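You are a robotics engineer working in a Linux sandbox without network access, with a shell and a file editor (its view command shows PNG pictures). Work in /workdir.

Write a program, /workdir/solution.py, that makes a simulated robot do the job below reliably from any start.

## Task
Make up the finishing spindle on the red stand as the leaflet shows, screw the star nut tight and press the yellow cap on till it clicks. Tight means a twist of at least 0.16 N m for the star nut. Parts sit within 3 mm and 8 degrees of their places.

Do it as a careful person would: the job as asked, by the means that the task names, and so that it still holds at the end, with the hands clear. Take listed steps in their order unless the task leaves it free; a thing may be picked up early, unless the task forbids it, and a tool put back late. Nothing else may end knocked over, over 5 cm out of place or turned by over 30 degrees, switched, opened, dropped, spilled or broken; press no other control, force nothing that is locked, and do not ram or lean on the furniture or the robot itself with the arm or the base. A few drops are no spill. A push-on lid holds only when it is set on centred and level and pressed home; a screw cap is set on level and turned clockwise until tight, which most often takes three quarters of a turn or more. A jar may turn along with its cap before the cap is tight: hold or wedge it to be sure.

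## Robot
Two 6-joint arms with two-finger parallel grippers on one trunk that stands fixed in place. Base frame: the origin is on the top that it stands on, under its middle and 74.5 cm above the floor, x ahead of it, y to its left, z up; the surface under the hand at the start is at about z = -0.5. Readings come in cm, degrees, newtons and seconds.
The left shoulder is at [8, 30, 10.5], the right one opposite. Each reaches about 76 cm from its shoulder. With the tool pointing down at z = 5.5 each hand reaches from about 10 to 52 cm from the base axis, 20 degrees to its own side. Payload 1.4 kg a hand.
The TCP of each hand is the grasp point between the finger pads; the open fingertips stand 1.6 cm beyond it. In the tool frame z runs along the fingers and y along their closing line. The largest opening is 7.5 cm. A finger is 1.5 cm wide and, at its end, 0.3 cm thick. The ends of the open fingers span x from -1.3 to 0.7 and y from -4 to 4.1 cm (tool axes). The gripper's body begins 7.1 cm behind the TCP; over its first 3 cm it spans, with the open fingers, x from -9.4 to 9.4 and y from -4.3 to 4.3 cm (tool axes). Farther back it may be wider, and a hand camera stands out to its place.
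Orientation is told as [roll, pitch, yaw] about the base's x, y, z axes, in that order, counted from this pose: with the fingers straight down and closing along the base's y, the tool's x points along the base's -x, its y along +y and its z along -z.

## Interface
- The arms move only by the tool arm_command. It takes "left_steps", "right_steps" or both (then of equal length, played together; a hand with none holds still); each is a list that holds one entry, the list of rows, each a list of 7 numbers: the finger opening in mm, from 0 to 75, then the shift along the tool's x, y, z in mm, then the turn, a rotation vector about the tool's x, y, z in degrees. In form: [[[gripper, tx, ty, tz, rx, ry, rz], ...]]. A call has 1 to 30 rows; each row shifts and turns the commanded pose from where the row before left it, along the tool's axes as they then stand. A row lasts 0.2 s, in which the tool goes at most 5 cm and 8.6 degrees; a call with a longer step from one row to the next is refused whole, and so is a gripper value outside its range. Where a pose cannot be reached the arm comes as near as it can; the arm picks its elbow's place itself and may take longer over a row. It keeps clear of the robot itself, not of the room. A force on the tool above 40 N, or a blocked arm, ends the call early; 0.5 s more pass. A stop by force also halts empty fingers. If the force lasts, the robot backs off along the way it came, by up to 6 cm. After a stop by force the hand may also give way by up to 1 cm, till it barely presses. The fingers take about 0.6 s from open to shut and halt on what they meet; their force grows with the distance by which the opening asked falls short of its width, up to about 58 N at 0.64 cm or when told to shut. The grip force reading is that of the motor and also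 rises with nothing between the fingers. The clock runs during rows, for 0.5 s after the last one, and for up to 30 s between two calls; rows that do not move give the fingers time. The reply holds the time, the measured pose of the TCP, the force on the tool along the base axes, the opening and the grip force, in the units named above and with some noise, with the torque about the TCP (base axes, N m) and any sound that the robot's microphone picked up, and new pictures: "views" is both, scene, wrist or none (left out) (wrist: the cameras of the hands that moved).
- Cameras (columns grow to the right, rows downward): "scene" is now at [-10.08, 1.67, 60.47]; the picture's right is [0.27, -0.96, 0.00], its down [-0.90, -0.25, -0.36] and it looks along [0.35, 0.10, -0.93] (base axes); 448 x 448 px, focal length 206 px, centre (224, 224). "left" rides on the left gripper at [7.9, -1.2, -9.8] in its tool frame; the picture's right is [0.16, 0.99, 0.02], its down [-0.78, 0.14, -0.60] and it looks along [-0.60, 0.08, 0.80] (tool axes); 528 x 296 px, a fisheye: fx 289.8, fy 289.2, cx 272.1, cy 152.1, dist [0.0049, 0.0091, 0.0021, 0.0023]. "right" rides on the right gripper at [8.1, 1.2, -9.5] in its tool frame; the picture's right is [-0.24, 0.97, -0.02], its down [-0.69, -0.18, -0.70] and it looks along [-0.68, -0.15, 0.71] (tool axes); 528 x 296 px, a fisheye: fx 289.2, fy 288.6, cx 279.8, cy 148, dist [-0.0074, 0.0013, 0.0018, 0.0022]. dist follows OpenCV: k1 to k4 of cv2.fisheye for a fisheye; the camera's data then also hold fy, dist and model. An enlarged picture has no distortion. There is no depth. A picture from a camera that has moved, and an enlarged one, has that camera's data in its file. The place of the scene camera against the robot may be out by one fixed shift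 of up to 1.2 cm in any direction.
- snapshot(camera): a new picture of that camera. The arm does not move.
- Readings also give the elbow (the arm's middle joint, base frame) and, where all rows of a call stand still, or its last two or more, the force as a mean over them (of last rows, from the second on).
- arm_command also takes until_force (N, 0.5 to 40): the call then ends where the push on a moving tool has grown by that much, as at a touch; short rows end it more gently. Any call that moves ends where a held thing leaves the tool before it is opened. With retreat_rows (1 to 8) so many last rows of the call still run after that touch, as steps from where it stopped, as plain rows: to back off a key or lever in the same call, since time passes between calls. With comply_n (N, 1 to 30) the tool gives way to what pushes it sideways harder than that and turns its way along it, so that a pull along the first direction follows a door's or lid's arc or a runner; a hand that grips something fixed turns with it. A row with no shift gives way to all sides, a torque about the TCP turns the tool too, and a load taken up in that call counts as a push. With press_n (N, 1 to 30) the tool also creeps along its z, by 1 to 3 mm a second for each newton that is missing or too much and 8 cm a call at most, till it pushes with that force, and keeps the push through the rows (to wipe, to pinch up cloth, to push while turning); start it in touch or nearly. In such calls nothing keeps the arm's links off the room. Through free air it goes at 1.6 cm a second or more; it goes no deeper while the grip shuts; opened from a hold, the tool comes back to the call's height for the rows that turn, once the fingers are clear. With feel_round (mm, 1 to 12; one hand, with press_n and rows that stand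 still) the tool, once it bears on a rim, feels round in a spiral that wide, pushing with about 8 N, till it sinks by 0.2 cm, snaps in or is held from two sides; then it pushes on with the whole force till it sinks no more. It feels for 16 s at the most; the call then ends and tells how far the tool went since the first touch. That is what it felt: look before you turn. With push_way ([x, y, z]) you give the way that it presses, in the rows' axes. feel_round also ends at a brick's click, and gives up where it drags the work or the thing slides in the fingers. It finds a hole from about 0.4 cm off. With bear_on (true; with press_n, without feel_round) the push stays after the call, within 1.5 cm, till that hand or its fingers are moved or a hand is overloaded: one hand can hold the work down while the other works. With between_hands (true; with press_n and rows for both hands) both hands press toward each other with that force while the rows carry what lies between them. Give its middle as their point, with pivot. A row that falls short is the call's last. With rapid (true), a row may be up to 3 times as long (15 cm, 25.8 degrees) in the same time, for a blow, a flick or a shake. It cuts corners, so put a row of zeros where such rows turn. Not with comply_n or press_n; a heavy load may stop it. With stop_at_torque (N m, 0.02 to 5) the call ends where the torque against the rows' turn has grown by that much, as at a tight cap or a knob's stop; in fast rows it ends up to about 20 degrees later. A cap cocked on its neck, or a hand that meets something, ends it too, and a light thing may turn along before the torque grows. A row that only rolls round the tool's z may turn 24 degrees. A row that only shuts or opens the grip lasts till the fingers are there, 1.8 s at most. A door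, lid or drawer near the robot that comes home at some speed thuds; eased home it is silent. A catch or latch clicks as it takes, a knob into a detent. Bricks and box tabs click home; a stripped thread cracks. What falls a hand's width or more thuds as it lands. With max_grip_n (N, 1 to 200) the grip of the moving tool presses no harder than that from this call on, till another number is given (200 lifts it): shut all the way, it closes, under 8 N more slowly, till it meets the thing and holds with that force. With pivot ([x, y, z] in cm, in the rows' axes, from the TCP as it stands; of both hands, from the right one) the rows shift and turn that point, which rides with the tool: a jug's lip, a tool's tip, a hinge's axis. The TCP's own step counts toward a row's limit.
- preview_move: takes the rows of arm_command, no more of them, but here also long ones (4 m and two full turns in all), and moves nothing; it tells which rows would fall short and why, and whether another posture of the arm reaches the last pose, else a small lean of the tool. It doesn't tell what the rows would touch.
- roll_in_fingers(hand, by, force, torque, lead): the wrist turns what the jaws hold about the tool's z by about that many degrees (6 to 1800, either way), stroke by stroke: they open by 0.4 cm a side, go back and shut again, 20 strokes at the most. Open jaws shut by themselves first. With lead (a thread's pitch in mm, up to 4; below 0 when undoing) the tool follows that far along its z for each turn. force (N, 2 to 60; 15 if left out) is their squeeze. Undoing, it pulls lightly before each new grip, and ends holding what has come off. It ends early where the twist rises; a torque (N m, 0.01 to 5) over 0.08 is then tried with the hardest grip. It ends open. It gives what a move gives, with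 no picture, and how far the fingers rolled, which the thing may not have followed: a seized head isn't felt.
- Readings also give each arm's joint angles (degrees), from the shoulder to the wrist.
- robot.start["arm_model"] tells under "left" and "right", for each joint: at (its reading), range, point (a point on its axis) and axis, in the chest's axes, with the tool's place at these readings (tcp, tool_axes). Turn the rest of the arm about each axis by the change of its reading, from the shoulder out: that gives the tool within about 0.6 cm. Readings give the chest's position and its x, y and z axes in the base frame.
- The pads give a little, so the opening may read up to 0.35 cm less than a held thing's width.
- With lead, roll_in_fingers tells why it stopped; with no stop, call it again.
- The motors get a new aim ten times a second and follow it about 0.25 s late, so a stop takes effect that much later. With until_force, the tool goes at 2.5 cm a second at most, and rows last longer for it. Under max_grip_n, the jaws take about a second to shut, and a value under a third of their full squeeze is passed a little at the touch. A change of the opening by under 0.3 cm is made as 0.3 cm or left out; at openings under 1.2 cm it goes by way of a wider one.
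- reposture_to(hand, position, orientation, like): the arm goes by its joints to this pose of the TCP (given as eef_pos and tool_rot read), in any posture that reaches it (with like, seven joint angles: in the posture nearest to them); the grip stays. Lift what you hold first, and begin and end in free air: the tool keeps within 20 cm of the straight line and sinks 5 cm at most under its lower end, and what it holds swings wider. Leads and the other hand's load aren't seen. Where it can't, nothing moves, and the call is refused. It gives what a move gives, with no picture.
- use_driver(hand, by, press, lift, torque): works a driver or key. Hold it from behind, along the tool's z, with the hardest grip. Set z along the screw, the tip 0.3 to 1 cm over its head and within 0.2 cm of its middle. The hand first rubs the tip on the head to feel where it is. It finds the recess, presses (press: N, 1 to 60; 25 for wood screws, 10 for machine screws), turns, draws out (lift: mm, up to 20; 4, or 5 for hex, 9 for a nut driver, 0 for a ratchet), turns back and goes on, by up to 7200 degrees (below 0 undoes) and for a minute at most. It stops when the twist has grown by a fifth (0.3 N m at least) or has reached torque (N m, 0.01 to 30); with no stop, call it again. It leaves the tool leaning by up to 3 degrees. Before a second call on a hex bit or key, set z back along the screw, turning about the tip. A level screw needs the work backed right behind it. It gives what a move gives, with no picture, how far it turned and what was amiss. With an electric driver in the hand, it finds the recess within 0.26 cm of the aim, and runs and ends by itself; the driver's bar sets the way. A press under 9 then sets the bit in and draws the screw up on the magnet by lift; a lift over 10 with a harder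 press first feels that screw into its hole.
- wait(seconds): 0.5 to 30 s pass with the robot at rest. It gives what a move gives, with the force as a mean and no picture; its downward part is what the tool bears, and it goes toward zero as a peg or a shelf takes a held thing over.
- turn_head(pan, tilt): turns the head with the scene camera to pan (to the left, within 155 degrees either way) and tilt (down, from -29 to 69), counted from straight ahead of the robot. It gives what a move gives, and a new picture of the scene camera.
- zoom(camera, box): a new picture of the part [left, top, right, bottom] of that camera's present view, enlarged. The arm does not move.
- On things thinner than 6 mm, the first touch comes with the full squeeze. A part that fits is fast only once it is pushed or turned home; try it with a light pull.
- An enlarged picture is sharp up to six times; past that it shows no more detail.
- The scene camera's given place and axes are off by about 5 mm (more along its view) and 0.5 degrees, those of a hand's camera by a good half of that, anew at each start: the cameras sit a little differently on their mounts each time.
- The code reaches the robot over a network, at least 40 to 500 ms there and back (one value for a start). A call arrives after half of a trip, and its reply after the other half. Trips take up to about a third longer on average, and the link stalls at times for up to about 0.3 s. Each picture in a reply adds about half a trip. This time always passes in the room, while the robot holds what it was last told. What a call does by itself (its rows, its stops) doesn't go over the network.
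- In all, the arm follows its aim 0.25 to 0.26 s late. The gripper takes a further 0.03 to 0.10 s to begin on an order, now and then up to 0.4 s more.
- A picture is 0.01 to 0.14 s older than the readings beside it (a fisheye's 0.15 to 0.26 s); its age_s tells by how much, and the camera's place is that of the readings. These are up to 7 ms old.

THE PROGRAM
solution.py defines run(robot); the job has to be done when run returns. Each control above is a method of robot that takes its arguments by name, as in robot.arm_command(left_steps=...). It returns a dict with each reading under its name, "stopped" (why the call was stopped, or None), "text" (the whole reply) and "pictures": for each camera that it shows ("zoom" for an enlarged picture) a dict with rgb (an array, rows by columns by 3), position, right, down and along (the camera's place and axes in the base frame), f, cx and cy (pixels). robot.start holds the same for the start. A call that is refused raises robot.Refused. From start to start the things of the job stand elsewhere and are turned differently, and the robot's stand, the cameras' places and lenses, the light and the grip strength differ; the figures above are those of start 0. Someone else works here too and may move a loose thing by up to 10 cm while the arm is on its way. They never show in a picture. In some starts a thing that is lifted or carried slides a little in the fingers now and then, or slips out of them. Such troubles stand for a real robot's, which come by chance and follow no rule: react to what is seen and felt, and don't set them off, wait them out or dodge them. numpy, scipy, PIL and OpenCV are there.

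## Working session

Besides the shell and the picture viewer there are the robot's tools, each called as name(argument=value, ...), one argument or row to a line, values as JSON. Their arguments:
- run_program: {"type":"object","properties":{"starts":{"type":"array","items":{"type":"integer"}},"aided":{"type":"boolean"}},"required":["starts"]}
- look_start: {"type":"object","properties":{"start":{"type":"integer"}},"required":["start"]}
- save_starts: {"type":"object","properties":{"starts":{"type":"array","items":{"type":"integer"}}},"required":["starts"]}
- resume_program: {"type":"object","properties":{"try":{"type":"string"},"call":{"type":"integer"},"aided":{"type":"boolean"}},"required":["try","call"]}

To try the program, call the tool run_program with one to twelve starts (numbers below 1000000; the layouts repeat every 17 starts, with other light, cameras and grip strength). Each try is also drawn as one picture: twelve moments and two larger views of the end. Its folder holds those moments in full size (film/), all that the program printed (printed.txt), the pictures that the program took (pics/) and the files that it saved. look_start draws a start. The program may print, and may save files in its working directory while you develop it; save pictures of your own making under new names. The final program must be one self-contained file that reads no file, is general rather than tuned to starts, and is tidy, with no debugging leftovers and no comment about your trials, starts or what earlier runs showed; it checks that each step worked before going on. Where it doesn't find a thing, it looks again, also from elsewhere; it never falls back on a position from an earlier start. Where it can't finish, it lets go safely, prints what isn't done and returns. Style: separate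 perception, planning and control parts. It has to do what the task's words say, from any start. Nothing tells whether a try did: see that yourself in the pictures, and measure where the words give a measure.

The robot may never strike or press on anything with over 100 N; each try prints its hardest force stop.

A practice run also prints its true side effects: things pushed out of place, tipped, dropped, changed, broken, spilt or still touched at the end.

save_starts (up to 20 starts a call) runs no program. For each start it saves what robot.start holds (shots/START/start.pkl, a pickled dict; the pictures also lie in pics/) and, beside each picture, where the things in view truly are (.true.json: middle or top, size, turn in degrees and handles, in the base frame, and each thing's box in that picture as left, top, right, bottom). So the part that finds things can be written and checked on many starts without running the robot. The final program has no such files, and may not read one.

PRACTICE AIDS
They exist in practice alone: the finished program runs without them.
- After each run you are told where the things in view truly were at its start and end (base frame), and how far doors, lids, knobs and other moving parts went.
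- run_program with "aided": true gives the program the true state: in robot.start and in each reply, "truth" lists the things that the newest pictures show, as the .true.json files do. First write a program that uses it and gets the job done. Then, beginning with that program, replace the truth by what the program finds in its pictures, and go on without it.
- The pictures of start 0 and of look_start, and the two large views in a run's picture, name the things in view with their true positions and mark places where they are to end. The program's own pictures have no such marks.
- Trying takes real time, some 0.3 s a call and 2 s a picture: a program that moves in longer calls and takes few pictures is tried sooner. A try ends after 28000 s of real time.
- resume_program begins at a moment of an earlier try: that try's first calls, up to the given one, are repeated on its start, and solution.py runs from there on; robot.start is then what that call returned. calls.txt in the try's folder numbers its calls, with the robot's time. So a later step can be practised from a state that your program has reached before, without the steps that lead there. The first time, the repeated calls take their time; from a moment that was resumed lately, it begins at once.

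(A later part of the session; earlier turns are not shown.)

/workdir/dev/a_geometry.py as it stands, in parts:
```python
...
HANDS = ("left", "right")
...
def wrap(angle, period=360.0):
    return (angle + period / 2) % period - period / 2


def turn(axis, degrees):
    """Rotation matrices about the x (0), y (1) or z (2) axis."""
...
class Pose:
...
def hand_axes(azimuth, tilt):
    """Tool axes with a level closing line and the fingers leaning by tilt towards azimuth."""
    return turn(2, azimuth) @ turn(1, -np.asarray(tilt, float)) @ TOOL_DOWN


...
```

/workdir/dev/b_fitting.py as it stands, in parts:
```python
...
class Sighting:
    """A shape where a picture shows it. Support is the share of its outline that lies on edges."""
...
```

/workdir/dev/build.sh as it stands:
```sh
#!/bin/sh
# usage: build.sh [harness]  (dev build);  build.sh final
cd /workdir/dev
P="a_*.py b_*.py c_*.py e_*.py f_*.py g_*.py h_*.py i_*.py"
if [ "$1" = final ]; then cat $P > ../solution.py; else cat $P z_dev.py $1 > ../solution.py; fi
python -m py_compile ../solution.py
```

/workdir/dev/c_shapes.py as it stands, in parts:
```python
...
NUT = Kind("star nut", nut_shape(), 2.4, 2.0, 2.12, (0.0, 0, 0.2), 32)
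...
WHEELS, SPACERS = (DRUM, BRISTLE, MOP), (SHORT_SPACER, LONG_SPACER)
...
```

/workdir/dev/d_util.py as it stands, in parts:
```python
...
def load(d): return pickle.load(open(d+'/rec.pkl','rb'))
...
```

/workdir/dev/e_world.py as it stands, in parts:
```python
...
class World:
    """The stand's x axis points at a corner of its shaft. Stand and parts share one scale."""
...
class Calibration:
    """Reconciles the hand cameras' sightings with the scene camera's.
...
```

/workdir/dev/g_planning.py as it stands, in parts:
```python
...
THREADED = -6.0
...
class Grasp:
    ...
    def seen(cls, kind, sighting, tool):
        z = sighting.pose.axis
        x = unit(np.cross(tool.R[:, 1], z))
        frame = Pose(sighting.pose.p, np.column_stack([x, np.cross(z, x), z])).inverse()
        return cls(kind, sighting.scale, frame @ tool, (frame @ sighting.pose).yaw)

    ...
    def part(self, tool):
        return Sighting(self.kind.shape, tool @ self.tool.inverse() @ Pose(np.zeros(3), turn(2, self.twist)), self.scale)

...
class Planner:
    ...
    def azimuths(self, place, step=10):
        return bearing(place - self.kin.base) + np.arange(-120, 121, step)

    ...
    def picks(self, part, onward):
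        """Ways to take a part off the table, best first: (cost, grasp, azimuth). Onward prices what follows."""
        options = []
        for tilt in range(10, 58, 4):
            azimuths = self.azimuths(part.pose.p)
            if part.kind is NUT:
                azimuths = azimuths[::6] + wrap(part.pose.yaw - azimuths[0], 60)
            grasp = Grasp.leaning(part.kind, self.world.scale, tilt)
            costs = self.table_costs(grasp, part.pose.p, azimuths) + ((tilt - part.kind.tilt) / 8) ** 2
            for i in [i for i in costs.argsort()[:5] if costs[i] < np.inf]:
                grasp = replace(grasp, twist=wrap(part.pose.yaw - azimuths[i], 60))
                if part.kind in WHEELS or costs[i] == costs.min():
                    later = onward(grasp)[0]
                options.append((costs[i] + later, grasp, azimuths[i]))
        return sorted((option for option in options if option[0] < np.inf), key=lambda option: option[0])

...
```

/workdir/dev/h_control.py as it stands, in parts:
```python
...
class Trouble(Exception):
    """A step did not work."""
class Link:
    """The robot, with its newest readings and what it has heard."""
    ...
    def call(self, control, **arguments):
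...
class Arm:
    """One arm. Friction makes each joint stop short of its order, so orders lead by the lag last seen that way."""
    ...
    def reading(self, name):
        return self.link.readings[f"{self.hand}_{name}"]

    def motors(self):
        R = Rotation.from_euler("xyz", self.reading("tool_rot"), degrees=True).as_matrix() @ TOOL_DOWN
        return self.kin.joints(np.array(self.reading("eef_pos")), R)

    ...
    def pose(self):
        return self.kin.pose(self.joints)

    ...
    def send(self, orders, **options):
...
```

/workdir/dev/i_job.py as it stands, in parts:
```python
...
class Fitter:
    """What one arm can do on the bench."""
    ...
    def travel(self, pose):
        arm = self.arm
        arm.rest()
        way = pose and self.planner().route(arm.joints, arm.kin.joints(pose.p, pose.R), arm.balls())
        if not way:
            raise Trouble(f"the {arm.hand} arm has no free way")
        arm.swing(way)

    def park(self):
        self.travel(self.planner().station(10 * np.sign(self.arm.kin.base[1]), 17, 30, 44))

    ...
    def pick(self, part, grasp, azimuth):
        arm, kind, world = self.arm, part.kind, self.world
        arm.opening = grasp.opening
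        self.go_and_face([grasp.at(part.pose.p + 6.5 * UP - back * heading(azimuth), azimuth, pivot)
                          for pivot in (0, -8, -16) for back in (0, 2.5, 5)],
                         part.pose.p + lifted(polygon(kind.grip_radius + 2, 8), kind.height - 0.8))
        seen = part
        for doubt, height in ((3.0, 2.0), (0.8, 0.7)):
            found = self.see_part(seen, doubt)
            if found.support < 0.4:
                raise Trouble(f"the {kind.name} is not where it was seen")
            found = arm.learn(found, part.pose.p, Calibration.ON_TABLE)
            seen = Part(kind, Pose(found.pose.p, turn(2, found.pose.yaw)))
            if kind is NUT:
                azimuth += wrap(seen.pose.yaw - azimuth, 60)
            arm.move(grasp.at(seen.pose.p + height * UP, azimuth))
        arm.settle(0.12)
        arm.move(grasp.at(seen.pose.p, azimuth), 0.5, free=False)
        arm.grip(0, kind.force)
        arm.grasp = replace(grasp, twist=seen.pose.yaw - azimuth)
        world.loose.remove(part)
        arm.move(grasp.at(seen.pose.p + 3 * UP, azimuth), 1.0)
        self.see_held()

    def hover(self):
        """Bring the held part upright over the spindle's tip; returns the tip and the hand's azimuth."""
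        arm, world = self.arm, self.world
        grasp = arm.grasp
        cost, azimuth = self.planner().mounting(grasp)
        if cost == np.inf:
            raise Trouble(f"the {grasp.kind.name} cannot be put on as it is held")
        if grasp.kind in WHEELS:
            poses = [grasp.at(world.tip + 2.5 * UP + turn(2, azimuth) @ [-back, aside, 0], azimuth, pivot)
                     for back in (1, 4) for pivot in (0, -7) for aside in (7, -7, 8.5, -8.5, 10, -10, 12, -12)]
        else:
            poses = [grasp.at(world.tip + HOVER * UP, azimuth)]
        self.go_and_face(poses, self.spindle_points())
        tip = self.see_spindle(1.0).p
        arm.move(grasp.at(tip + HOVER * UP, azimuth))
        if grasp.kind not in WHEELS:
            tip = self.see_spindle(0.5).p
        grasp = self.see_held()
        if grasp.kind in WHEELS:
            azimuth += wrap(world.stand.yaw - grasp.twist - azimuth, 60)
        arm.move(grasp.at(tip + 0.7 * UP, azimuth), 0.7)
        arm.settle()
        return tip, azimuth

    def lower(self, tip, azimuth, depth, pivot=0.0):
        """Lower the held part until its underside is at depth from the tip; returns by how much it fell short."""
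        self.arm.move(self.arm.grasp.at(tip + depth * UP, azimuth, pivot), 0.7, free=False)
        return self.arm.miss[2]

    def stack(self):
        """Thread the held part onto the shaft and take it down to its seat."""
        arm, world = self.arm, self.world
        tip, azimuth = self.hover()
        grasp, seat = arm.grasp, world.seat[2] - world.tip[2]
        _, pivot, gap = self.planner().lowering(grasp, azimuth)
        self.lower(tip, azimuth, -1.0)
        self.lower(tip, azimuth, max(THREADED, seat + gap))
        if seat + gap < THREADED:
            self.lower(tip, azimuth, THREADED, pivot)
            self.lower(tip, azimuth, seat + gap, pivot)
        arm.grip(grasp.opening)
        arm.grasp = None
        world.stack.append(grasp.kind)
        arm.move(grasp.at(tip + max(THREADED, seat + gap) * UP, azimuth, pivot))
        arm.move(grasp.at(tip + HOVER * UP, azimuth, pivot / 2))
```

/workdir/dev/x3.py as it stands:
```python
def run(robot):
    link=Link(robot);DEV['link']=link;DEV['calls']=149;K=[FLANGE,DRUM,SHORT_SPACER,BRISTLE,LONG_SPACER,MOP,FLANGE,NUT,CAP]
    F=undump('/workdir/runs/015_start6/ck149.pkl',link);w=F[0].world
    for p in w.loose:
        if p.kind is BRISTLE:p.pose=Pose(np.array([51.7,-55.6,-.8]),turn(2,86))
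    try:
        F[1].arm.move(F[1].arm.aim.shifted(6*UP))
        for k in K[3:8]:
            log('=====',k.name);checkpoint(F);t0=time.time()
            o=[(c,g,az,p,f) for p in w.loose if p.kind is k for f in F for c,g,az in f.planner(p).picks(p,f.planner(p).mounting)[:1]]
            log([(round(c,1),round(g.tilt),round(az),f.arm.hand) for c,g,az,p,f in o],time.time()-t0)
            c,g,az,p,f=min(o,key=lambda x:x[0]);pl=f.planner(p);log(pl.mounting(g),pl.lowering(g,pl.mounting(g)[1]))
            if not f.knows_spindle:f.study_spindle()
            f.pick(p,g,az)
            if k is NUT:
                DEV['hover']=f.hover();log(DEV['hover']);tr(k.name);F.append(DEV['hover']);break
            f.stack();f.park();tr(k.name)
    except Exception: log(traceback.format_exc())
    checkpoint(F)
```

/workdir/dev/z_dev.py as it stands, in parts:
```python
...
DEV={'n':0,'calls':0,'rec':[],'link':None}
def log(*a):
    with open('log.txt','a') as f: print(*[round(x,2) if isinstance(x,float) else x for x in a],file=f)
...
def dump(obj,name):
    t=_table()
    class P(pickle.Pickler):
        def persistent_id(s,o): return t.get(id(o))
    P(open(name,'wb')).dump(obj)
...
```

```bash
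cd /workdir/dev
python - <<'EOF'
import re
s=open('i_job.py').read()
s=s.replace("""            if kind is NUT:
                azimuth += wrap(seen.pose.yaw - azimuth, 60)""","""            if kind.six_sided:
                azimuth += wrap(seen.pose.yaw - azimuth, 60)""")
s=s.replace("arm.grasp = replace(grasp, twist=seen.pose.yaw - azimuth)","arm.grasp = grasp")
s=s.replace("""        self.lower(tip, azimuth, max(THREADED, seat + gap))
""","""        if grasp.kind in WHEELS:
            for swerve in (0, 3, -3, 6, -6, 10, -10):
                if self.lower(tip, azimuth + swerve, -5.6) < 0.9:
                    azimuth += swerve
                    break
            else:
                raise Trouble("hung")
        self.lower(tip, azimuth, max(THREADED, seat + gap))
""")
open('i_job.py','w').write(s)
s=open('g_planning.py').read()
s=s.replace("(frame @ sighting.pose).yaw)","(frame @ sighting.pose).yaw * (kind is NUT))")
s=s.replace("if part.kind is NUT:\n                azimuths = azimuths[::6]","if part.kind.six_sided:\n                azimuths = azimuths[::6]")
s=s.replace("                grasp = replace(grasp, twist=wrap(part.pose.yaw - azimuths[i], 60))\n","")
open('g_planning.py','w').write(s)
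EOF
./build.sh x3.py
```

```text
(no output)
```

resume_program(
  try="015_start6",
  call=149,
  aided=true,
)

```text
start 6: the program ran to its end; ended at 491 s after 158 calls; force stops 0; side effects: none; picture: runs/018_start6/film.png
truly, at the start (base frame, cm): spindle flange middle [21.7, -0.1, -0.4], turned 127.0 degrees; scouring drum middle [11.0, 15.1, 1.1], turned -63.0 degrees; short spacer middle [32.7, 30.9, -0.1], turned -92.0 degrees; bristle wheel middle [43.6, -54.9, 1.1], turned 56.0 degrees; long spacer middle [30.1, 12.2, 0.3], turned 30.0 degrees; calico mop middle [48.4, -33.1, 1.1], turned 177.0 degrees; spindle flange middle [37.7, -13.8, -0.4], turned 129.0 degrees; star nut middle [29.7, 21.7, 0.2], turned 102.0 degrees; thread cap middle [42.6, -19.9, 0.2], turned -67.0 degrees; spindle leaflet middle [56.1, -4.6, 11.5], turned -91.0 degrees; sandal footbed middle [21.0, 62.7, 2.0], turned -16.0 degrees; burnishing wax tin middle [68.2, -61.1, 2.0], turned -153.0 degrees; sole cement tin middle [79.3, 48.4, 4.6], turned 80.0 degrees
truly, at the end (base frame, cm): scouring drum middle [24.6, -11.6, 4.9], turned -86.0 degrees; bristle wheel middle [24.6, -11.6, 10.0], turned 155.0 degrees; long spacer middle [24.6, -11.6, 13.0], turned 12.0 degrees; calico mop middle [24.6, -11.6, 16.0], turned -85.0 degrees; spindle flange middle [24.5, -11.6, 18.3], turned 149.0 degrees; star nut middle [32.6, 20.0, 0.2], turned 94.0 degrees; thread cap middle [42.6, -19.9, 0.2], turned -67.0 degrees; spindle leaflet middle [56.1, -4.6, 11.5], turned -91.0 degrees; sandal footbed middle [21.0, 62.7, 2.0], turned -16.0 degrees
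```

```bash
cd /workdir; cat runs/018_start6/log.txt | grep -v "cal \[" | cut -c1-150
```

```text
  r move #150 t248 [ 41.92 -54.83  10.37] miss [ 0.02  0.1  -1.01] g 6.58 lag [-0.62 -1.43 -1.53  1.34 -1.06 -0.93] 0--+00
===== bristle wheel
CHECKPOINT 150
[(np.float64(4.3), 42, -34, 'right')] 0.26
(np.float64(3.72497248573807), np.float64(64.17837936025775)) (np.float64(3.72497248573807), 24.0, np.float64(0.5))
  r swing #152 t251 [ 47.   -52.26   9.84] miss [0.16 0.07 0.26] g 6.58 lag [ 0.36  1.38 -1.68 -1.07 -0.87 -1.  ] ++----
    sight 1 #153 off [-1.2  -0.78 -0.04] lean [0.92 0.42] yaw 84.4 (-1.6) sup 0.64
  r move #154 t254 [ 50.03 -55.55   5.17] miss [ 0.04 -0.02 -0.02] g 6.58 lag [-0.49  1.19 -1.33 -1.37 -0.68 -0.81] -+----
    sight 2 #155 off [-0.01 -0.05 -0.19] lean [0.92 0.29] yaw 85.2 (0.6) sup 0.61
  r move #156 t256 [ 50.16 -55.44   3.97] miss [ 0.07 -0.06  0.13] g 6.58 lag [-0.51  1.26  0.85 -1.23 -0.79 -0.77] -++---
  r settle #158 t258 [ 50.08 -55.35   3.85] miss [-0.01  0.03  0.01] g 6.58 lag [-0.5   1.3   0.94  1.1  -0.77 -0.75] -+++--
  r move #159 t259 [ 50.05 -55.32   3.22] miss [-0.04  0.06  0.08] g 6.58 lag [-0.45  1.32  1.29 -1.59 -0.5  -0.74] -++--0
  r grip #160 t261 [ 50.01 -55.3    3.05] miss [-0.08  0.08 -0.1 ] g 4.24 lag [-0.45  1.26  0.94 -1.18 -0.5  -0.74] -++--0
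  r move #161 t263 [ 49.44 -54.93   4.63] miss [-0.65  0.45 -1.51] g 4.24 lag [-0.53 -2.57 -1.77 -0.19 -0.57 -0.73] 0--+00
    sight 3 #162 off [ 0.11 -0.13  0.02] lean [ 3.08 -0.89] yaw -34.3 (0.2) sup 0.53
    held tilt 42.2 twist 0.0 tip [-0.37  0.01  2.31] roll 0.9
  r swing #165 t274 [12.22 -9.01 29.66] miss [-0.03 -0.53  0.51] g 4.24 lag [ 0.79 -0.91  0.75 -0.03  1.33  0.9 ] +-++++
    sight 4 #166 off [0.05 0.05 0.02] lean [ 2.13 -0.28] yaw 4.5 (0.2) sup 0.69
  r move #167 t277 [ 24.   -12.74  28.19] miss [ 0.47  0.02 -0.49] g 4.24 lag [-0.12  0.33 -2.    0.17 -1.08 -0.78] -+-+--
    sight 5 #168 off [0.01 0.   0.01] lean [0.46 0.59] yaw 63.5 (-0.1) sup 0.44
    held tilt 41.9 twist 0.0 tip [-0.36  0.01  2.3 ] roll 1.0
  r move #169 t279 [ 23.06 -13.18  26.87] miss [-0.48 -0.44 -0.5 ] g 4.24 lag [ 0.06 -0.79  0.3  -2.4  -0.97 -0.59] 0-+-00
  r settle #174 t284 [ 23.43 -12.75  27.56] miss [-0.11 -0.01  0.18] g 4.24 lag [-0.6   0.66 -2.14  0.41 -1.82 -0.65] -+-+-0
  r move #175 t286 [ 23.59 -12.59  25.92] miss [0.06 0.16 0.24] g 4.24 lag [-0.52 -1.16  0.67 -2.73 -1.36 -0.49] --+--0
  r move #176 t288 [ 23.47 -12.7   21.23] miss [-0.06  0.05  0.15] g 4.24 lag [-0.47 -1.11  0.57 -3.12 -1.37 -0.61] 0-+-00
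  r move #177 t290 [ 23.48 -12.69  20.86] miss [-0.05  0.05  0.18] g 4.24 lag [-0.4  -1.08  0.58 -3.08 -1.29 -0.6 ] 0-+-00
  r move #178 t293 [ 23.29 -12.97  20.62] miss [-0.15 -0.03  0.34] g 4.24 lag [-0.67 -0.53  0.59 -3.22 -1.88  0.53] --+--+
  r move #179 t296 [ 23.38 -12.81  13.28] miss [-0.06  0.13  0.46] g 4.24 lag [-0.57 -0.65  0.6  -2.8  -1.51 -0.35] 0-+-00
  r grip #180 t297 [ 23.68 -12.55  13.8 ] miss [0.24 0.39 0.98] g 6.54 lag [-0.62 -0.52  0.59 -1.16 -1.14 -0.35] 0-+-00
  r move #181 t299 [ 23.66 -12.63  21.06] miss [0.21 0.3  0.78] g 6.54 lag [-0.28  0.56 -1.59  1.7  -0.82 -0.18] 0+-+00
  r move #182 t302 [ 23.2  -12.73  28.55] miss [-0.28  0.13  0.06] g 6.54 lag [ 0.6   0.58 -1.46  1.36  1.26 -0.77] ++-++-
  r swing #184 t306 [ 22.5  -33.01  30.35] miss [-0.24 -0.06  0.36] g 6.54 lag [-0.43  0.   -1.16  1.41  1.12  1.03] ---+++
      T [24.6, -11.6, 10.0] 155.0 0 [8.1, 11.9]
===== long spacer
CHECKPOINT 185
[(np.float64(2.4), 38, -38, 'left'), (np.float64(2.4), 38, 61, 'right')] 0.52
(np.float64(2.3691591379972703), np.float64(45.34364003043042)) (np.float64(2.3691591379972703), 18.0, np.float64(0.5))
  r swing #188 t316 [27.44 10.03  8.98] miss [-0.54  0.74  0.28] g 5.14 lag [ 0.25  0.97 -0.33 -1.33 -0.22 -0.66] +++--0
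    sight 6 #189 off [-0.2   0.46 -0.34] lean [ 0.09 -0.33] yaw 30.0 (-0.0) sup 0.93
  r move #190 t318 [29.06 12.02  2.99] miss [ 0.17  0.34 -0.75] g 5.14 lag [ 0.22 -1.72  0.7  -1.23  0.76 -0.07] +-+-++
    sight 7 #191 off [-0.12  0.14  0.1 ] lean [ 0.24 -0.44] yaw 30.0 (0.0) sup 0.91
  r move #192 t320 [28.9  11.69  2.13] miss [ 0.1  -0.07 -0.38] g 5.14 lag [ 0.37  0.25  1.17 -1.7   0.56 -0.94] +++-++
  r settle #197 t325 [28.83 11.82  2.77] miss [0.03 0.06 0.25] g 5.14 lag [ 0.45  0.65  1.16 -1.65 -1.01 -0.54] +++---
  r move #198 t327 [28.85 11.9   2.39] miss [0.04 0.14 0.57] g 5.14 lag [ 0.39  1.31  1.22 -1.62 -1.06 -0.49] +++-00
  r grip #199 t328 [28.82 11.88  2.19] miss [0.01 0.12 0.38] g 3.15 lag [ 0.41  1.24  0.79 -1.03 -0.94 -0.48] +++-00
  r move #200 t330 [28.77 11.73  4.49] miss [-0.04 -0.04 -0.33] g 3.15 lag [ 0.45 -2.1  -1.    0.92 -0.89 -0.37] +--+00
    sight 8 #201 off [-0.09 -0.12 -0.54] lean [1.08 0.82] yaw 61.0 (0.0) sup 0.84
    held tilt 38.7 twist 0.0 tip [-0.06 -0.01  1.03] roll -0.6
  r swing #203 t336 [ 23.08 -12.58  27.87] miss [-0.4  -0.24  0.57] g 3.15 lag [-0.55 -0.32  0.78  1.32  0.81 -0.63] --+++0
    sight 9 #204 off [ 0.01  0.06 -0.01] lean [1.4  0.63] yaw 3.8 (-0.4) sup 0.68
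  r move #205 t338 [ 23.47 -12.29  26.86] miss [-0.02 -0.   -0.44] g 3.15 lag [ 0.1   0.39 -1.02  1.28  0.84 -0.6 ] 0+0+++
    sight 10 #206 off [0.01 0.07 0.01] lean [1.07 0.72] yaw 3.6 (-0.6) sup 0.68
    sight 11 #207 off [ 0. -0.  0.] lean [0.36 0.71] yaw 45.7 (-0.0) sup 0.83
    held tilt 38.7 twist 0.0 tip [-0.06 -0.01  1.03] roll -0.5
  r move #208 t340 [ 23.68 -12.18  25.98] miss [ 0.19  0.08 -0.03] g 3.15 lag [ 0.16 -0.58  0.79 -1.33  0.42 -0.26] 0-+-++
  r settle #213 t345 [ 23.56 -12.15  25.97] miss [ 0.08  0.12 -0.05] g 3.15 lag [ 0.26  0.3   0.69 -1.23  0.72  0.46] +++-++
  r move #214 t347 [ 23.48 -12.2   24.47] miss [-0.01  0.07  0.15] g 3.15 lag [ 0.05 -0.99  1.24 -1.54  0.5   0.13] +-+-00
  r move #215 t349 [ 23.43 -12.21  19.4 ] miss [-0.06  0.06  0.09] g 3.15 lag [-0.04 -0.78  0.92 -1.39  0.44  0.06] +-+-00
  r move #216 t352 [ 23.32 -12.44  19.31] miss [-0.    0.    0.14] g 3.13 lag [-0.   -0.98  1.22 -1.68  0.29  0.28] +-+-+0
  r move #217 t354 [ 23.28 -12.43  16.03] miss [-0.04  0.    0.56] g 3.13 lag [-0.18 -0.02  1.17 -1.46  0.09  0.15] 0-+-00
  r grip #218 t355 [ 23.29 -12.42  16.  ] miss [-0.03  0.01  0.53] g 5.13 lag [-0.18 -0.04  1.11 -1.38  0.09  0.15] 0-+-00
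  r move #219 t357 [ 23.29 -12.46  18.87] miss [-0.03 -0.03 -0.3 ] g 5.13 lag [-0.03  0.36 -1.36  1.52  0.25  0.28] ++-++0
  r move #220 t359 [ 23.44 -12.41  27.3 ] miss [ 0.04 -0.06  0.05] g 5.13 lag [-0.18  0.32 -1.21  1.4  -0.64  0.59] 0+-+0+
  r swing #222 t364 [ 22.63 -32.67  30.04] miss [-0.11  0.29  0.04] g 5.13 lag [-1.26 -0.11 -1.51  1.58 -0.78  0.43] ---+-0
      T [24.6, -11.6, 13.0] 12.0 0 [11.9, 14.1]
===== calico mop
CHECKPOINT 223
[(np.float64(2.8), 42, -33, 'right')] 0.12
(np.float64(1.4774341551931445), np.float64(64.20528277205011)) (np.float64(1.4774341551931445), 0.0, np.float64(0.5))
  r swing #225 t369 [ 42.82 -30.35  10.53] miss [-0.   -0.13  0.31] g 6.53 lag [ 0.46  0.99  0.59 -1.07  1.03  1.15] +++-++
    sight 12 #226 off [-0.17  0.04 -0.26] lean [0.09 0.22] yaw -153.1 (-0.1) sup 0.72
  r move #227 t372 [ 46.74 -33.58   5.62] miss [-0.17 -0.68  0.12] g 6.53 lag [-0.41  1.15 -1.33 -1.73 -1.11 -0.95] -+----
    sight 13 #228 off [-0.01 -0.07 -0.14] lean [0.22 0.48] yaw -153.1 (0.1) sup 0.72
  r move #229 t374 [ 47.06 -33.3    4.2 ] miss [ 0.12 -0.32  0.12] g 6.53 lag [ 0.12  1.22  0.64 -1.41 -0.83 -0.65] -++---
  r settle #234 t379 [ 47.08 -32.84   4.08] miss [ 0.13  0.14 -0.  ] g 6.53 lag [-0.58 -0.68  1.34 -1.77 -1.11  0.18] --+---
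  r move #235 t381 [ 46.89 -33.02   3.3 ] miss [-0.05 -0.04 -0.08] g 6.53 lag [-0.49  0.98  1.25 -1.73 -1.01  0.33] 0++-00
  r grip #236 t382 [ 46.99 -33.03   3.33] miss [ 0.05 -0.05 -0.05] g 4.23 lag [-0.39  1.02  1.17 -1.34 -0.78  0.37] 0++-00
  r move #237 t384 [ 46.39 -32.96   5.26] miss [-0.55  0.02 -1.12] g 4.23 lag [-0.38 -1.69 -1.84  0.6  -0.41  0.4 ] 0--+00
    sight 14 #238 off [-0.04  0.    0.04] lean [2.17 0.05] yaw -33.3 (-0.5) sup 0.60
    held tilt 41.8 twist 0.0 tip [-0.16  0.    2.29] roll 0.3
  r swing #241 t394 [12.18 -8.61 28.89] miss [-0.19 -0.33 -0.17] g 4.21 lag [ 0.2  -0.86  0.53  0.5   0.88  0.64] +-++++
    sight 15 #242 off [-0.02 -0.01  0.06] lean [-0.07 -0.95] yaw 2.9 (-1.3) sup 0.60
  r move #243 t397 [ 23.76 -12.43  28.4 ] miss [ 0.19  0.17 -0.22] g 4.21 lag [-0.65  0.23 -1.65  0.51 -1.37 -0.92] -+-+--
    sight 16 #244 off [-0.11 -0.18 -0.42] lean [2.59 2.89] yaw 63.4 (0.2) sup 0.56
    held tilt 44.8 twist 0.0 tip [-0.09 -0.    2.71] roll 0.2
  r move #245 t399 [ 23.45 -12.7   27.69] miss [-0.12 -0.07 -0.01] g 4.21 lag [-0.67 -1.25  1.1  -2.66 -1.4  -1.02] --+--0
  r settle #250 t404 [ 23.58 -12.7   27.51] miss [ 0.01 -0.07 -0.19] g 4.21 lag [-0.45  0.31  0.75 -2.47 -1.43 -0.66] -++--0
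  r move #251 t406 [ 23.56 -12.61  25.97] miss [-0.    0.02 -0.04] g 4.21 lag [-0.23 -0.89  0.52 -2.3  -0.98 -0.58] --+--0
  r move #252 t408 [ 23.53 -12.58  21.39] miss [-0.03  0.05 -0.02] g 4.21 lag [-0.39 -0.87  0.55 -2.26 -1.08 -0.71] --+--0
  r move #253 t410 [ 23.53 -12.57  20.96] miss [-0.04  0.05 -0.04] g 4.21 lag [-0.46 -0.81  0.44 -2.16 -1.2  -0.84] 0-+--0
  r move #254 t411 [ 23.53 -12.57  20.96] miss [-0.04  0.05 -0.04] g 4.21 lag [-0.46 -0.81  0.44 -2.16 -1.2  -0.84] --+--0
  r move #255 t412 [ 23.53 -12.53  19.51] miss [-0.03  0.09  0.05] g 4.21 lag [-0.5  -0.84  0.61 -2.2  -1.13 -0.77] --+--0
  r grip #256 t414 [ 23.7  -12.41  19.75] miss [0.14 0.22 0.28] g 6.53 lag [-0.55 -0.64  0.63 -1.51 -1.19 -0.75] --+--0
  r move #257 t415 [ 23.75 -12.35  21.52] miss [0.19 0.27 0.52] g 6.53 lag [-0.38  0.58 -1.26  1.13 -0.83 -0.61] 0+-+00
  r move #258 t417 [ 23.54 -12.52  29.  ] miss [-0.02  0.11 -0.  ] g 6.53 lag [-0.26  0.75 -1.59  1.52 -0.7  -0.53] 0+-+00
  r swing #260 t422 [ 22.43 -32.8   30.17] miss [-0.31  0.15  0.18] g 6.53 lag [-0.49 -0.29  0.84  1.29  0.67  0.74] --++++
      T [24.6, -11.6, 16.0] -85.0 0 [14.1, 17.9]
===== flange
CHECKPOINT 261
[(np.float64(2.6), 38, -95, 'left'), (np.float64(5.0), 34, 67, 'right')] 0.29
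(np.float64(0.125), np.float64(-66.81247247225095)) (np.float64(0.125), 0.0, np.float64(0.5))
  l swing #263 t430 [37.91 -8.76  8.12] miss [ 0.36 -0.14  0.07] g 6.95 lag [-0.17  1.7  -2.18 -0.45  1.16  1.17] -+--++
    sight 17 #264 off [-0.24 -0.51 -0.22] lean [-0.01 -0.17] yaw 129.0 (0.0) sup 0.78
  l move #265 t433 [ 36.89 -13.53   2.96] miss [-0.08  0.45 -0.4 ] g 6.95 lag [-0.38  1.4   1.02 -1.47  1.29 -0.59] -++-+-
    sight 18 #266 off [-0.09 -0.11 -0.06] lean [ 0.12 -0.07] yaw 129.0 (0.0) sup 0.76
  l move #267 t434 [ 36.99 -14.06   2.24] miss [0.06 0.02 0.17] g 6.95 lag [-0.45  1.56  1.08 -1.57  0.95 -0.7 ] -++-0-
  l settle #268 t435 [ 36.9  -14.13   2.08] miss [-0.03 -0.05  0.01] g 6.95 lag [-0.41  1.72  0.73 -1.12  0.94 -0.66] -++-0-
  l move #269 t437 [ 36.85 -14.11   1.45] miss [-0.07 -0.03  0.08] g 6.95 lag [-0.38  1.97  0.4  -0.86  0.86 -0.66] -++-0-
  l grip #270 t438 [ 36.81 -14.15   1.43] miss [-0.11 -0.07  0.06] g 4.98 lag [-0.37  1.89  0.48 -0.89  0.7  -0.58] -++-0-
  l move #271 t440 [ 36.88 -14.09   3.86] miss [-0.05 -0.01 -0.5 ] g 4.96 lag [-0.47 -1.33 -1.1   0.22  0.66 -0.63] ---+00
    sight 19 #272 off [ 0.    0.03 -0.05] lean [ 1.02 -0.82] yaw -94.9 (-0.0) sup 0.71
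    held tilt 38.2 twist 0.0 tip [-0.12 -0.    0.1 ] roll 0.1
  l swing #274 t448 [ 23.34 -11.77  25.51] miss [-0.42 -0.53 -0.98] g 4.96 lag [-0.23  0.99 -2.1   0.96 -0.75 -0.41] -+-+-0
    sight 20 #275 off [-0.09 -0.01  0.09] lean [0.01 0.42] yaw 5.0 (0.9) sup 0.53
  l move #276 t449 [ 23.59 -11.49  26.26] miss [-0.09 -0.24 -0.31] g 4.96 lag [-0.19  0.36 -1.78  0.86 -1.32 -0.9 ] -+-+--
    sight 21 #277 off [-0.01 -0.06  0.05] lean [0.1  0.31] yaw 5.0 (1.0) sup 0.59
    sight 22 #278 off [ 0.    0.01 -0.01] lean [ 0.29 -0.36] yaw -67.3 (-0.0) sup 0.74
    held tilt 38.3 twist 0.0 tip [-0.11 -0.01  0.11] roll -0.0
  l move #279 t452 [ 23.78 -11.13  24.44] miss [ 0.03  0.17 -0.8 ] g 4.84 lag [ 0.59 -2.21  0.81 -2.14  1.04 -0.8 ] 0-+-+-
  l settle #284 t457 [ 24.19 -11.06  25.18] miss [ 0.44  0.25 -0.06] g 4.84 lag [ 0.49  0.89  0.76 -2.15  0.93 -0.25] +++-+-
  l move #285 t459 [ 24.11 -11.28  23.25] miss [ 0.36  0.02 -0.3 ] g 4.84 lag [-0.04 -2.1   0.65 -1.98  0.69 -0.11] +-+-0-
  l move #286 t460 [ 23.87 -11.29  20.79] miss [0.12 0.01 0.02] g 4.84 lag [ 0.06 -1.77  0.79 -2.09  0.22 -0.01] +-+-00
  l grip #287 t462 [ 23.97 -11.54  20.94] miss [ 0.22 -0.23  0.17] g 6.95 lag [ 0.05 -1.77  0.83 -1.42  0.12 -0.12] +-+-00
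  l move #288 t463 [ 23.97 -11.55  20.94] miss [ 0.22 -0.24  0.17] g 6.95 lag [ 0.05 -1.8   0.86 -1.43  0.13 -0.11] +00000
  l move #289 t465 [ 23.82 -11.41  27.22] miss [ 0.06 -0.1   0.68] g 6.95 lag [-0.3   1.83 -2.17  1.88  0.02 -0.23] ++-+00
  l swing #291 t471 [21.89 33.2  30.24] miss [-0.85  0.25  0.24] g 6.95 lag [ 0.27 -0.23  0.82  1.1   0.6   0.72] +-++-+
      T [24.5, -11.6, 18.3] 149.0 0 [17.9, 18.7]
===== star nut
CHECKPOINT 292
[(np.float64(0.7), 38, -18, 'left'), (np.float64(1.0), 38, 42, 'right')] 0.1
(np.float64(0.016352148217554423), np.float64(-66.69131510600918)) (np.float64(0.14135214821755443), 0.0, np.float64(0.5))
  l swing #294 t475 [26.75 22.24  7.97] miss [ 0.26 -0.21 -0.26] g 6.04 lag [-0.46  0.35  1.24 -1.71  0.33 -0.98] -++-+-
    sight 23 #295 off [ 0.11 -0.33 -0.1 ] lean [ 0.12 -0.49] yaw 100.6 (-1.4) sup 0.79
  l move #296 t478 [28.62 21.31  3.23] miss [-0.19 -0.1  -0.32] g 6.04 lag [-0.55 -0.79  1.04 -1.62 -0.04  0.87] --+--+
    sight 24 #297 off [ 0.11 -0.22  0.02] lean [ 0.22 -0.13] yaw 100.5 (-0.1) sup 0.78
  l move #298 t480 [28.96 20.91  2.37] miss [ 0.04 -0.28  0.11] g 6.04 lag [-0.49  0.32  1.21 -1.5  -0.79 -0.94] -++---
  l settle #303 t485 [28.87 21.2   2.24] miss [-0.05  0.01 -0.02] g 6.04 lag [-0.43  0.45 -1.23  1.02  0.78 -0.05] -+-++-
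  l move #304 t486 [29.09 21.09  1.73] miss [ 0.18 -0.1   0.17] g 6.04 lag [-0.61  0.15  1.26 -1.42  0.45  0.04] 0++-+0
  l grip #305 t488 [28.94 21.12  1.58] miss [ 0.02 -0.07  0.02] g 4.05 lag [-0.51  0.33  0.84 -1.28  0.51  0.11] 0++-+0
    < 306 arm_command stopped in row 5 (left hand): the held thing left the tool; the commanded pose is now the measured one
Traceback (most recent call last):
  File "solution.py", line 1322, in run
    f.pick(p,g,az)
    ~~~~~~^^^^^^^^
  File "solution.py", line 1197, in pick
    arm.move(grasp.at(seen.pose.p + 3 * UP, azimuth), 1.0)
    ~~~~~~~~^^^^^^^^^^^^^^^^^^^^^^^^^^^^^^^^^^^^^^^^^^^^^^
  File "solution.py", line 1263, in w
    def w(*a,**k): return fn(orig,*a,**k)
                          ~~^^^^^^^^^^^^^
  File "solution.py", line 1277, in _
    r=o(s,*a,**k);show(s,_n);return r
  File "solution.py", line 1066, in move
    self.follow(self.kin.along(self.aim.steps_to(target, speed, 3 * speed)), **options)
    ~~~~~~~~~~~^^^^^^^^^^^^^^^^^^^^^^^^^^^^^^^^^^^^^^^^^^^^^^^^^^^^^^^^^^^^^^^^^^^^^^^^
  File "solution.py", line 1057, in follow
    self.send(orders + orders[-1:] * 2)
    ~~~~~~~~~^^^^^^^^^^^^^^^^^^^^^^^^^^
  File "solution.py", line 1034, in send
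    raise Trouble(f"the {self.hand} arm was stopped: {reply['stopped']}")
<run_path>.Trouble: the left arm was stopped: stopped in row 5 (left hand): the held thing left the tool; the commanded pose is now the measured one

CHECKPOINT 307
```

```bash
cd /workdir/dev; cat > x4.py <<'EOF'
def run(robot):
    link=Link(robot);DEV['link']=link
    w=World(Pose(np.array([24.58,-11.57,-.8]),turn(2,6)),.99,Sighting(None,Pose(np.array([47.2,-4.6,-.8]),turn(2,-91)@turn(0,60)),38.8))
    cal=Calibration(w,np.array([-10,0,60.5]));A=[Arm(link,h,cal) for h in HANDS];F=[Fitter(A[0],A[1],w),Fitter(A[1],A[0],w)]
    a=A[0];F[1].park();F[0].travel(Pose(np.array([24,-11,28.]),hand_axes(-66,36)))
    R=[]
    def go(o,n=2,tag=''):
        a.send(list(o) if np.ndim(o)>1 else [o]*n);R.append((tag,link.readings['clock'],a.order.copy(),a.motors(),np.array(a.reading('joint angles')),a.reading('contact_force'),a.reading('moment')))
    q0=a.motors();sg=np.array([1,1,-1,1,1,1])
    for d in list(np.arange(0,2.6,.12))+list(np.arange(0,-2.6,-.12)): go(q0+sg*d,tag='ramp')
    for i in range(3): link.call('wait',seconds=3);go(a.order,tag='wait')
    for d in np.arange(-2.6,-3.4,-.12): go(q0+sg*d,tag='ramp')
    for i in range(6): go(q0+sg*2.5*(-1)**i,tag='step')
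    for i in range(4): go(list(np.linspace(a.order,q0+sg*2.5*(-1)**i,12))+[q0+sg*2.5*(-1)**i]*2,tag='slow')
    for per in (1,2):
      for off in (0,.2,.4,.2,0):
        amp=np.linspace(1.9,0.6,28//per)
        go([q0+sg*off+sg*Arm.FRICTION*m*(-1)**i for i,m in enumerate(amp) for _ in range(per)]+[q0+sg*off]*2,tag='dith%d'%per)
    pickle.dump((q0,R),open('ramp.pkl','wb'))
    for t,c,o,m,j,f,mo in R: log(t,'%.1f'%c,sg*(o-q0),sg*(m-q0),'lag',sg*(o-m))
EOF
./build.sh x4.py
```

```text
(no output)
```

run_program(
  starts=[6],
  aided=true,
)

```text
start 6: the program ran to its end; ended at 167 s after 81 calls; force stops 0; side effects: none; picture: runs/019_start6/film.png
truly, at the start (base frame, cm): spindle flange middle [21.7, -0.1, -0.4], turned 127.0 degrees; scouring drum middle [11.0, 15.1, 1.1], turned -63.0 degrees; short spacer middle [32.7, 30.9, -0.1], turned -92.0 degrees; bristle wheel middle [43.6, -54.9, 1.1], turned 56.0 degrees; long spacer middle [30.1, 12.2, 0.3], turned 30.0 degrees; calico mop middle [48.4, -33.1, 1.1], turned 177.0 degrees; spindle flange middle [37.7, -13.8, -0.4], turned 129.0 degrees; star nut middle [29.7, 21.7, 0.2], turned 102.0 degrees; thread cap middle [42.6, -19.9, 0.2], turned -67.0 degrees; spindle leaflet middle [56.1, -4.6, 11.5], turned -91.0 degrees; sandal footbed middle [21.0, 62.7, 2.0], turned -16.0 degrees; burnishing wax tin middle [68.2, -61.1, 2.0], turned -153.0 degrees; sole cement tin middle [79.3, 48.4, 4.6], turned 80.0 degrees
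truly, at the end (base frame, cm): spindle flange middle [21.7, -0.1, -0.4], turned 127.0 degrees; scouring drum middle [11.0, 15.1, 1.1], turned -63.0 degrees; short spacer middle [32.7, 30.9, -0.1], turned -92.0 degrees; bristle wheel middle [43.6, -54.9, 1.1], turned 56.0 degrees; long spacer middle [30.1, 12.2, 0.3], turned 30.0 degrees; calico mop middle [48.4, -33.1, 1.1], turned 177.0 degrees; spindle flange middle [37.7, -13.8, -0.4], turned 129.0 degrees; star nut middle [29.7, 21.7, 0.2], turned 102.0 degrees; thread cap middle [42.6, -19.9, 0.2], turned -67.0 degrees; spindle leaflet middle [56.1, -4.6, 11.5], turned -91.0 degrees
```

```bash
cd /workdir; python - <<'EOF'
import pickle,numpy as np
np.set_printoptions(precision=2,suppress=True,linewidth=200,floatmode='fixed',sign=' ')
q0,R=pickle.load(open('runs/019_start6/ramp.pkl','rb'));sg=np.array([1,1,-1,1,1,1]);print(q0)
for t,c,o,m,j,f,mo in R: print(t,'%5.2f'%(o-q0)[0],sg*(m-q0))
EOF
```

```text
[-66.85  30.07  32.60  82.03  -0.26  -0.37]
ramp  0.00 [ 0.05 -0.03 -0.01  0.01  0.11 -0.12]
ramp  0.12 [ 0.11 -0.04 -0.04  0.00  0.15 -0.07]
ramp  0.24 [ 0.16 -0.12 -0.17 -0.05  0.12 -0.12]
ramp  0.36 [ 0.21 -0.08 -0.14 -0.06  0.15 -0.07]
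ramp  0.48 [ 0.23 -0.11 -0.18 -0.08  0.16 -0.06]
ramp  0.60 [ 0.28 -0.18 -0.37 -0.19  0.19 -0.02]
ramp  0.72 [ 0.31 -0.20 -0.40 -0.20  0.30  0.01]
ramp  0.84 [ 0.42 -0.22 -0.47 -0.25  0.31  0.02]
ramp  0.96 [ 0.42 -0.22 -0.47 -0.25  0.31  0.02]
ramp  1.08 [ 0.54  0.14  0.54  0.30  0.28  0.12]
ramp  1.20 [ 0.59  0.05  0.40  0.24  0.21  0.16]
ramp  1.32 [ 0.93  0.07  0.45  0.28  0.42  0.59]
ramp  1.44 [ 0.97  0.06  0.44  0.28  0.51  0.71]
ramp  1.56 [ 1.09  0.07  0.46  0.29  0.57  0.81]
ramp  1.68 [ 1.19  0.01  0.33  0.22  0.63  0.89]
ramp  1.80 [ 1.28  1.06  1.56  1.20  0.62  0.88]
ramp  1.92 [ 1.52  0.87  1.19  1.02  0.74  0.92]
ramp  2.04 [ 1.54  0.89  1.23  1.04  0.82  1.18]
ramp  2.16 [ 1.53  0.82  1.11  0.99  0.82  1.17]
ramp  2.28 [ 1.91  0.96  1.33  1.08  1.43  1.49]
ramp  2.40 [ 1.89  0.94  1.29  1.06  1.42  1.47]
ramp  2.52 [ 2.09  1.21  1.55  1.26  1.53  1.63]
ramp  0.00 [ 0.62  1.12  1.07  1.16  1.25  1.08]
ramp -0.12 [ 0.57  0.72 -0.60  0.49  1.05  0.80]
ramp -0.24 [ 0.39  0.84 -0.36  0.60  1.00  0.73]
ramp -0.36 [ 0.37  0.98 -0.10  0.73  0.99  0.72]
ramp -0.48 [ 0.08  0.81 -0.42  0.58  0.58  0.39]
ramp -0.60 [ 0.03  1.28  1.37  1.08  0.55  0.35]
ramp -0.72 [-0.07  0.90  1.02  0.62  0.38  0.11]
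ramp -0.84 [-0.23  1.01  0.06  0.75  0.35  0.05]
ramp -0.96 [-0.23  1.01  0.06  0.75  0.35  0.05]
ramp -1.08 [-0.47  0.74 -0.48  0.38  0.07 -0.06]
ramp -1.20 [-0.68  0.72 -0.36  0.12 -0.35 -0.23]
ramp -1.32 [-0.80  0.67 -0.50  0.03 -0.32 -0.34]
ramp -1.44 [-0.84  0.49 -0.77 -0.15 -0.51 -0.61]
ramp -1.56 [-1.09  0.60 -0.58 -0.07 -0.59 -0.74]
ramp -1.68 [-1.09  0.60 -0.58 -0.07 -0.59 -0.74]
ramp -1.80 [-1.08  0.67 -0.44  0.00 -0.59 -0.73]
ramp -1.92 [-1.52 -0.23 -1.30 -0.84 -1.21 -1.16]
ramp -2.04 [-1.52 -0.23 -1.30 -0.84 -1.21 -1.16]
ramp -2.16 [-1.60 -0.18 -1.22 -0.81 -1.26 -1.23]
ramp -2.28 [-1.67 -0.08 -1.01 -0.70 -1.30 -1.29]
ramp -2.40 [-2.00 -0.19 -1.22 -0.79 -1.55 -1.64]
ramp -2.52 [-2.03 -0.16 -1.14 -0.74 -1.62 -1.74]
wait -2.52 [-2.03 -0.16 -1.14 -0.74 -1.62 -1.74]
wait -2.52 [-2.03 -0.16 -1.14 -0.74 -1.62 -1.74]
wait -2.52 [-2.03 -0.11 -1.07 -0.71 -1.62 -1.75]
ramp -2.60 [-2.03 -0.11 -1.07 -0.71 -1.62 -1.75]
ramp -2.72 [-2.13 -0.62 -1.74 -1.37 -1.64 -1.73]
ramp -2.84 [-2.32 -0.48 -1.19 -1.06 -1.87 -2.05]
ramp -2.96 [-2.43 -0.37 -1.01 -0.98 -2.00 -2.22]
ramp -3.08 [-2.55 -0.50 -1.07 -1.11 -2.07 -2.31]
ramp -3.20 [-2.58 -0.43 -0.92 -1.03 -2.04 -2.25]
ramp -3.32 [-2.83 -0.42 -0.87 -0.97 -2.30 -2.62]
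step  2.50 [ 2.28  1.37  1.81  1.15  1.20  1.30]
step -2.50 [-2.54 -0.87 -1.71 -1.21 -1.28 -1.49]
step  2.50 [ 2.21  0.80  0.99  0.40  1.04  1.48]
step -2.50 [-2.39 -0.46 -1.43 -0.95 -1.14 -1.46]
step  2.50 [ 2.38  1.33  1.90  1.28  1.17  1.54]
step -2.50 [-2.47 -0.39 -1.14 -0.62 -1.32 -1.44]
slow  2.50 [ 1.91  1.71  2.33  1.54  1.55  1.82]
slow -2.50 [-1.88  0.07 -0.50 -0.74 -1.29 -1.53]
slow  2.50 [ 1.89  2.04  2.67  1.74  1.11  1.47]
slow -2.50 [-2.04 -0.78 -1.87 -1.56 -1.42 -1.41]
dith1  0.00 [-0.16  0.02  0.93 -0.08 -0.38 -0.36]
dith1  0.20 [ 0.14  0.37  0.80  0.53  0.06 -0.05]
dith1  0.40 [ 0.23  0.83  0.90  0.87  0.12  0.02]
dith1  0.20 [ 0.18  1.01  2.09  1.08  0.21  0.15]
dith1  0.00 [ 0.09  1.13  2.47  1.23  0.21  0.16]
dith2  0.00 [-0.11  1.28  1.24  0.66 -0.20 -0.01]
dith2  0.20 [ 0.15  1.76  2.16  1.31  0.05  0.20]
dith2  0.40 [ 0.38  1.80  2.74  1.43  0.38  0.40]
dith2  0.20 [ 0.21  1.57  1.34  1.27  0.24  0.33]
dith2  0.00 [ 0.03  1.48  1.21  0.83  0.12  0.02]
```

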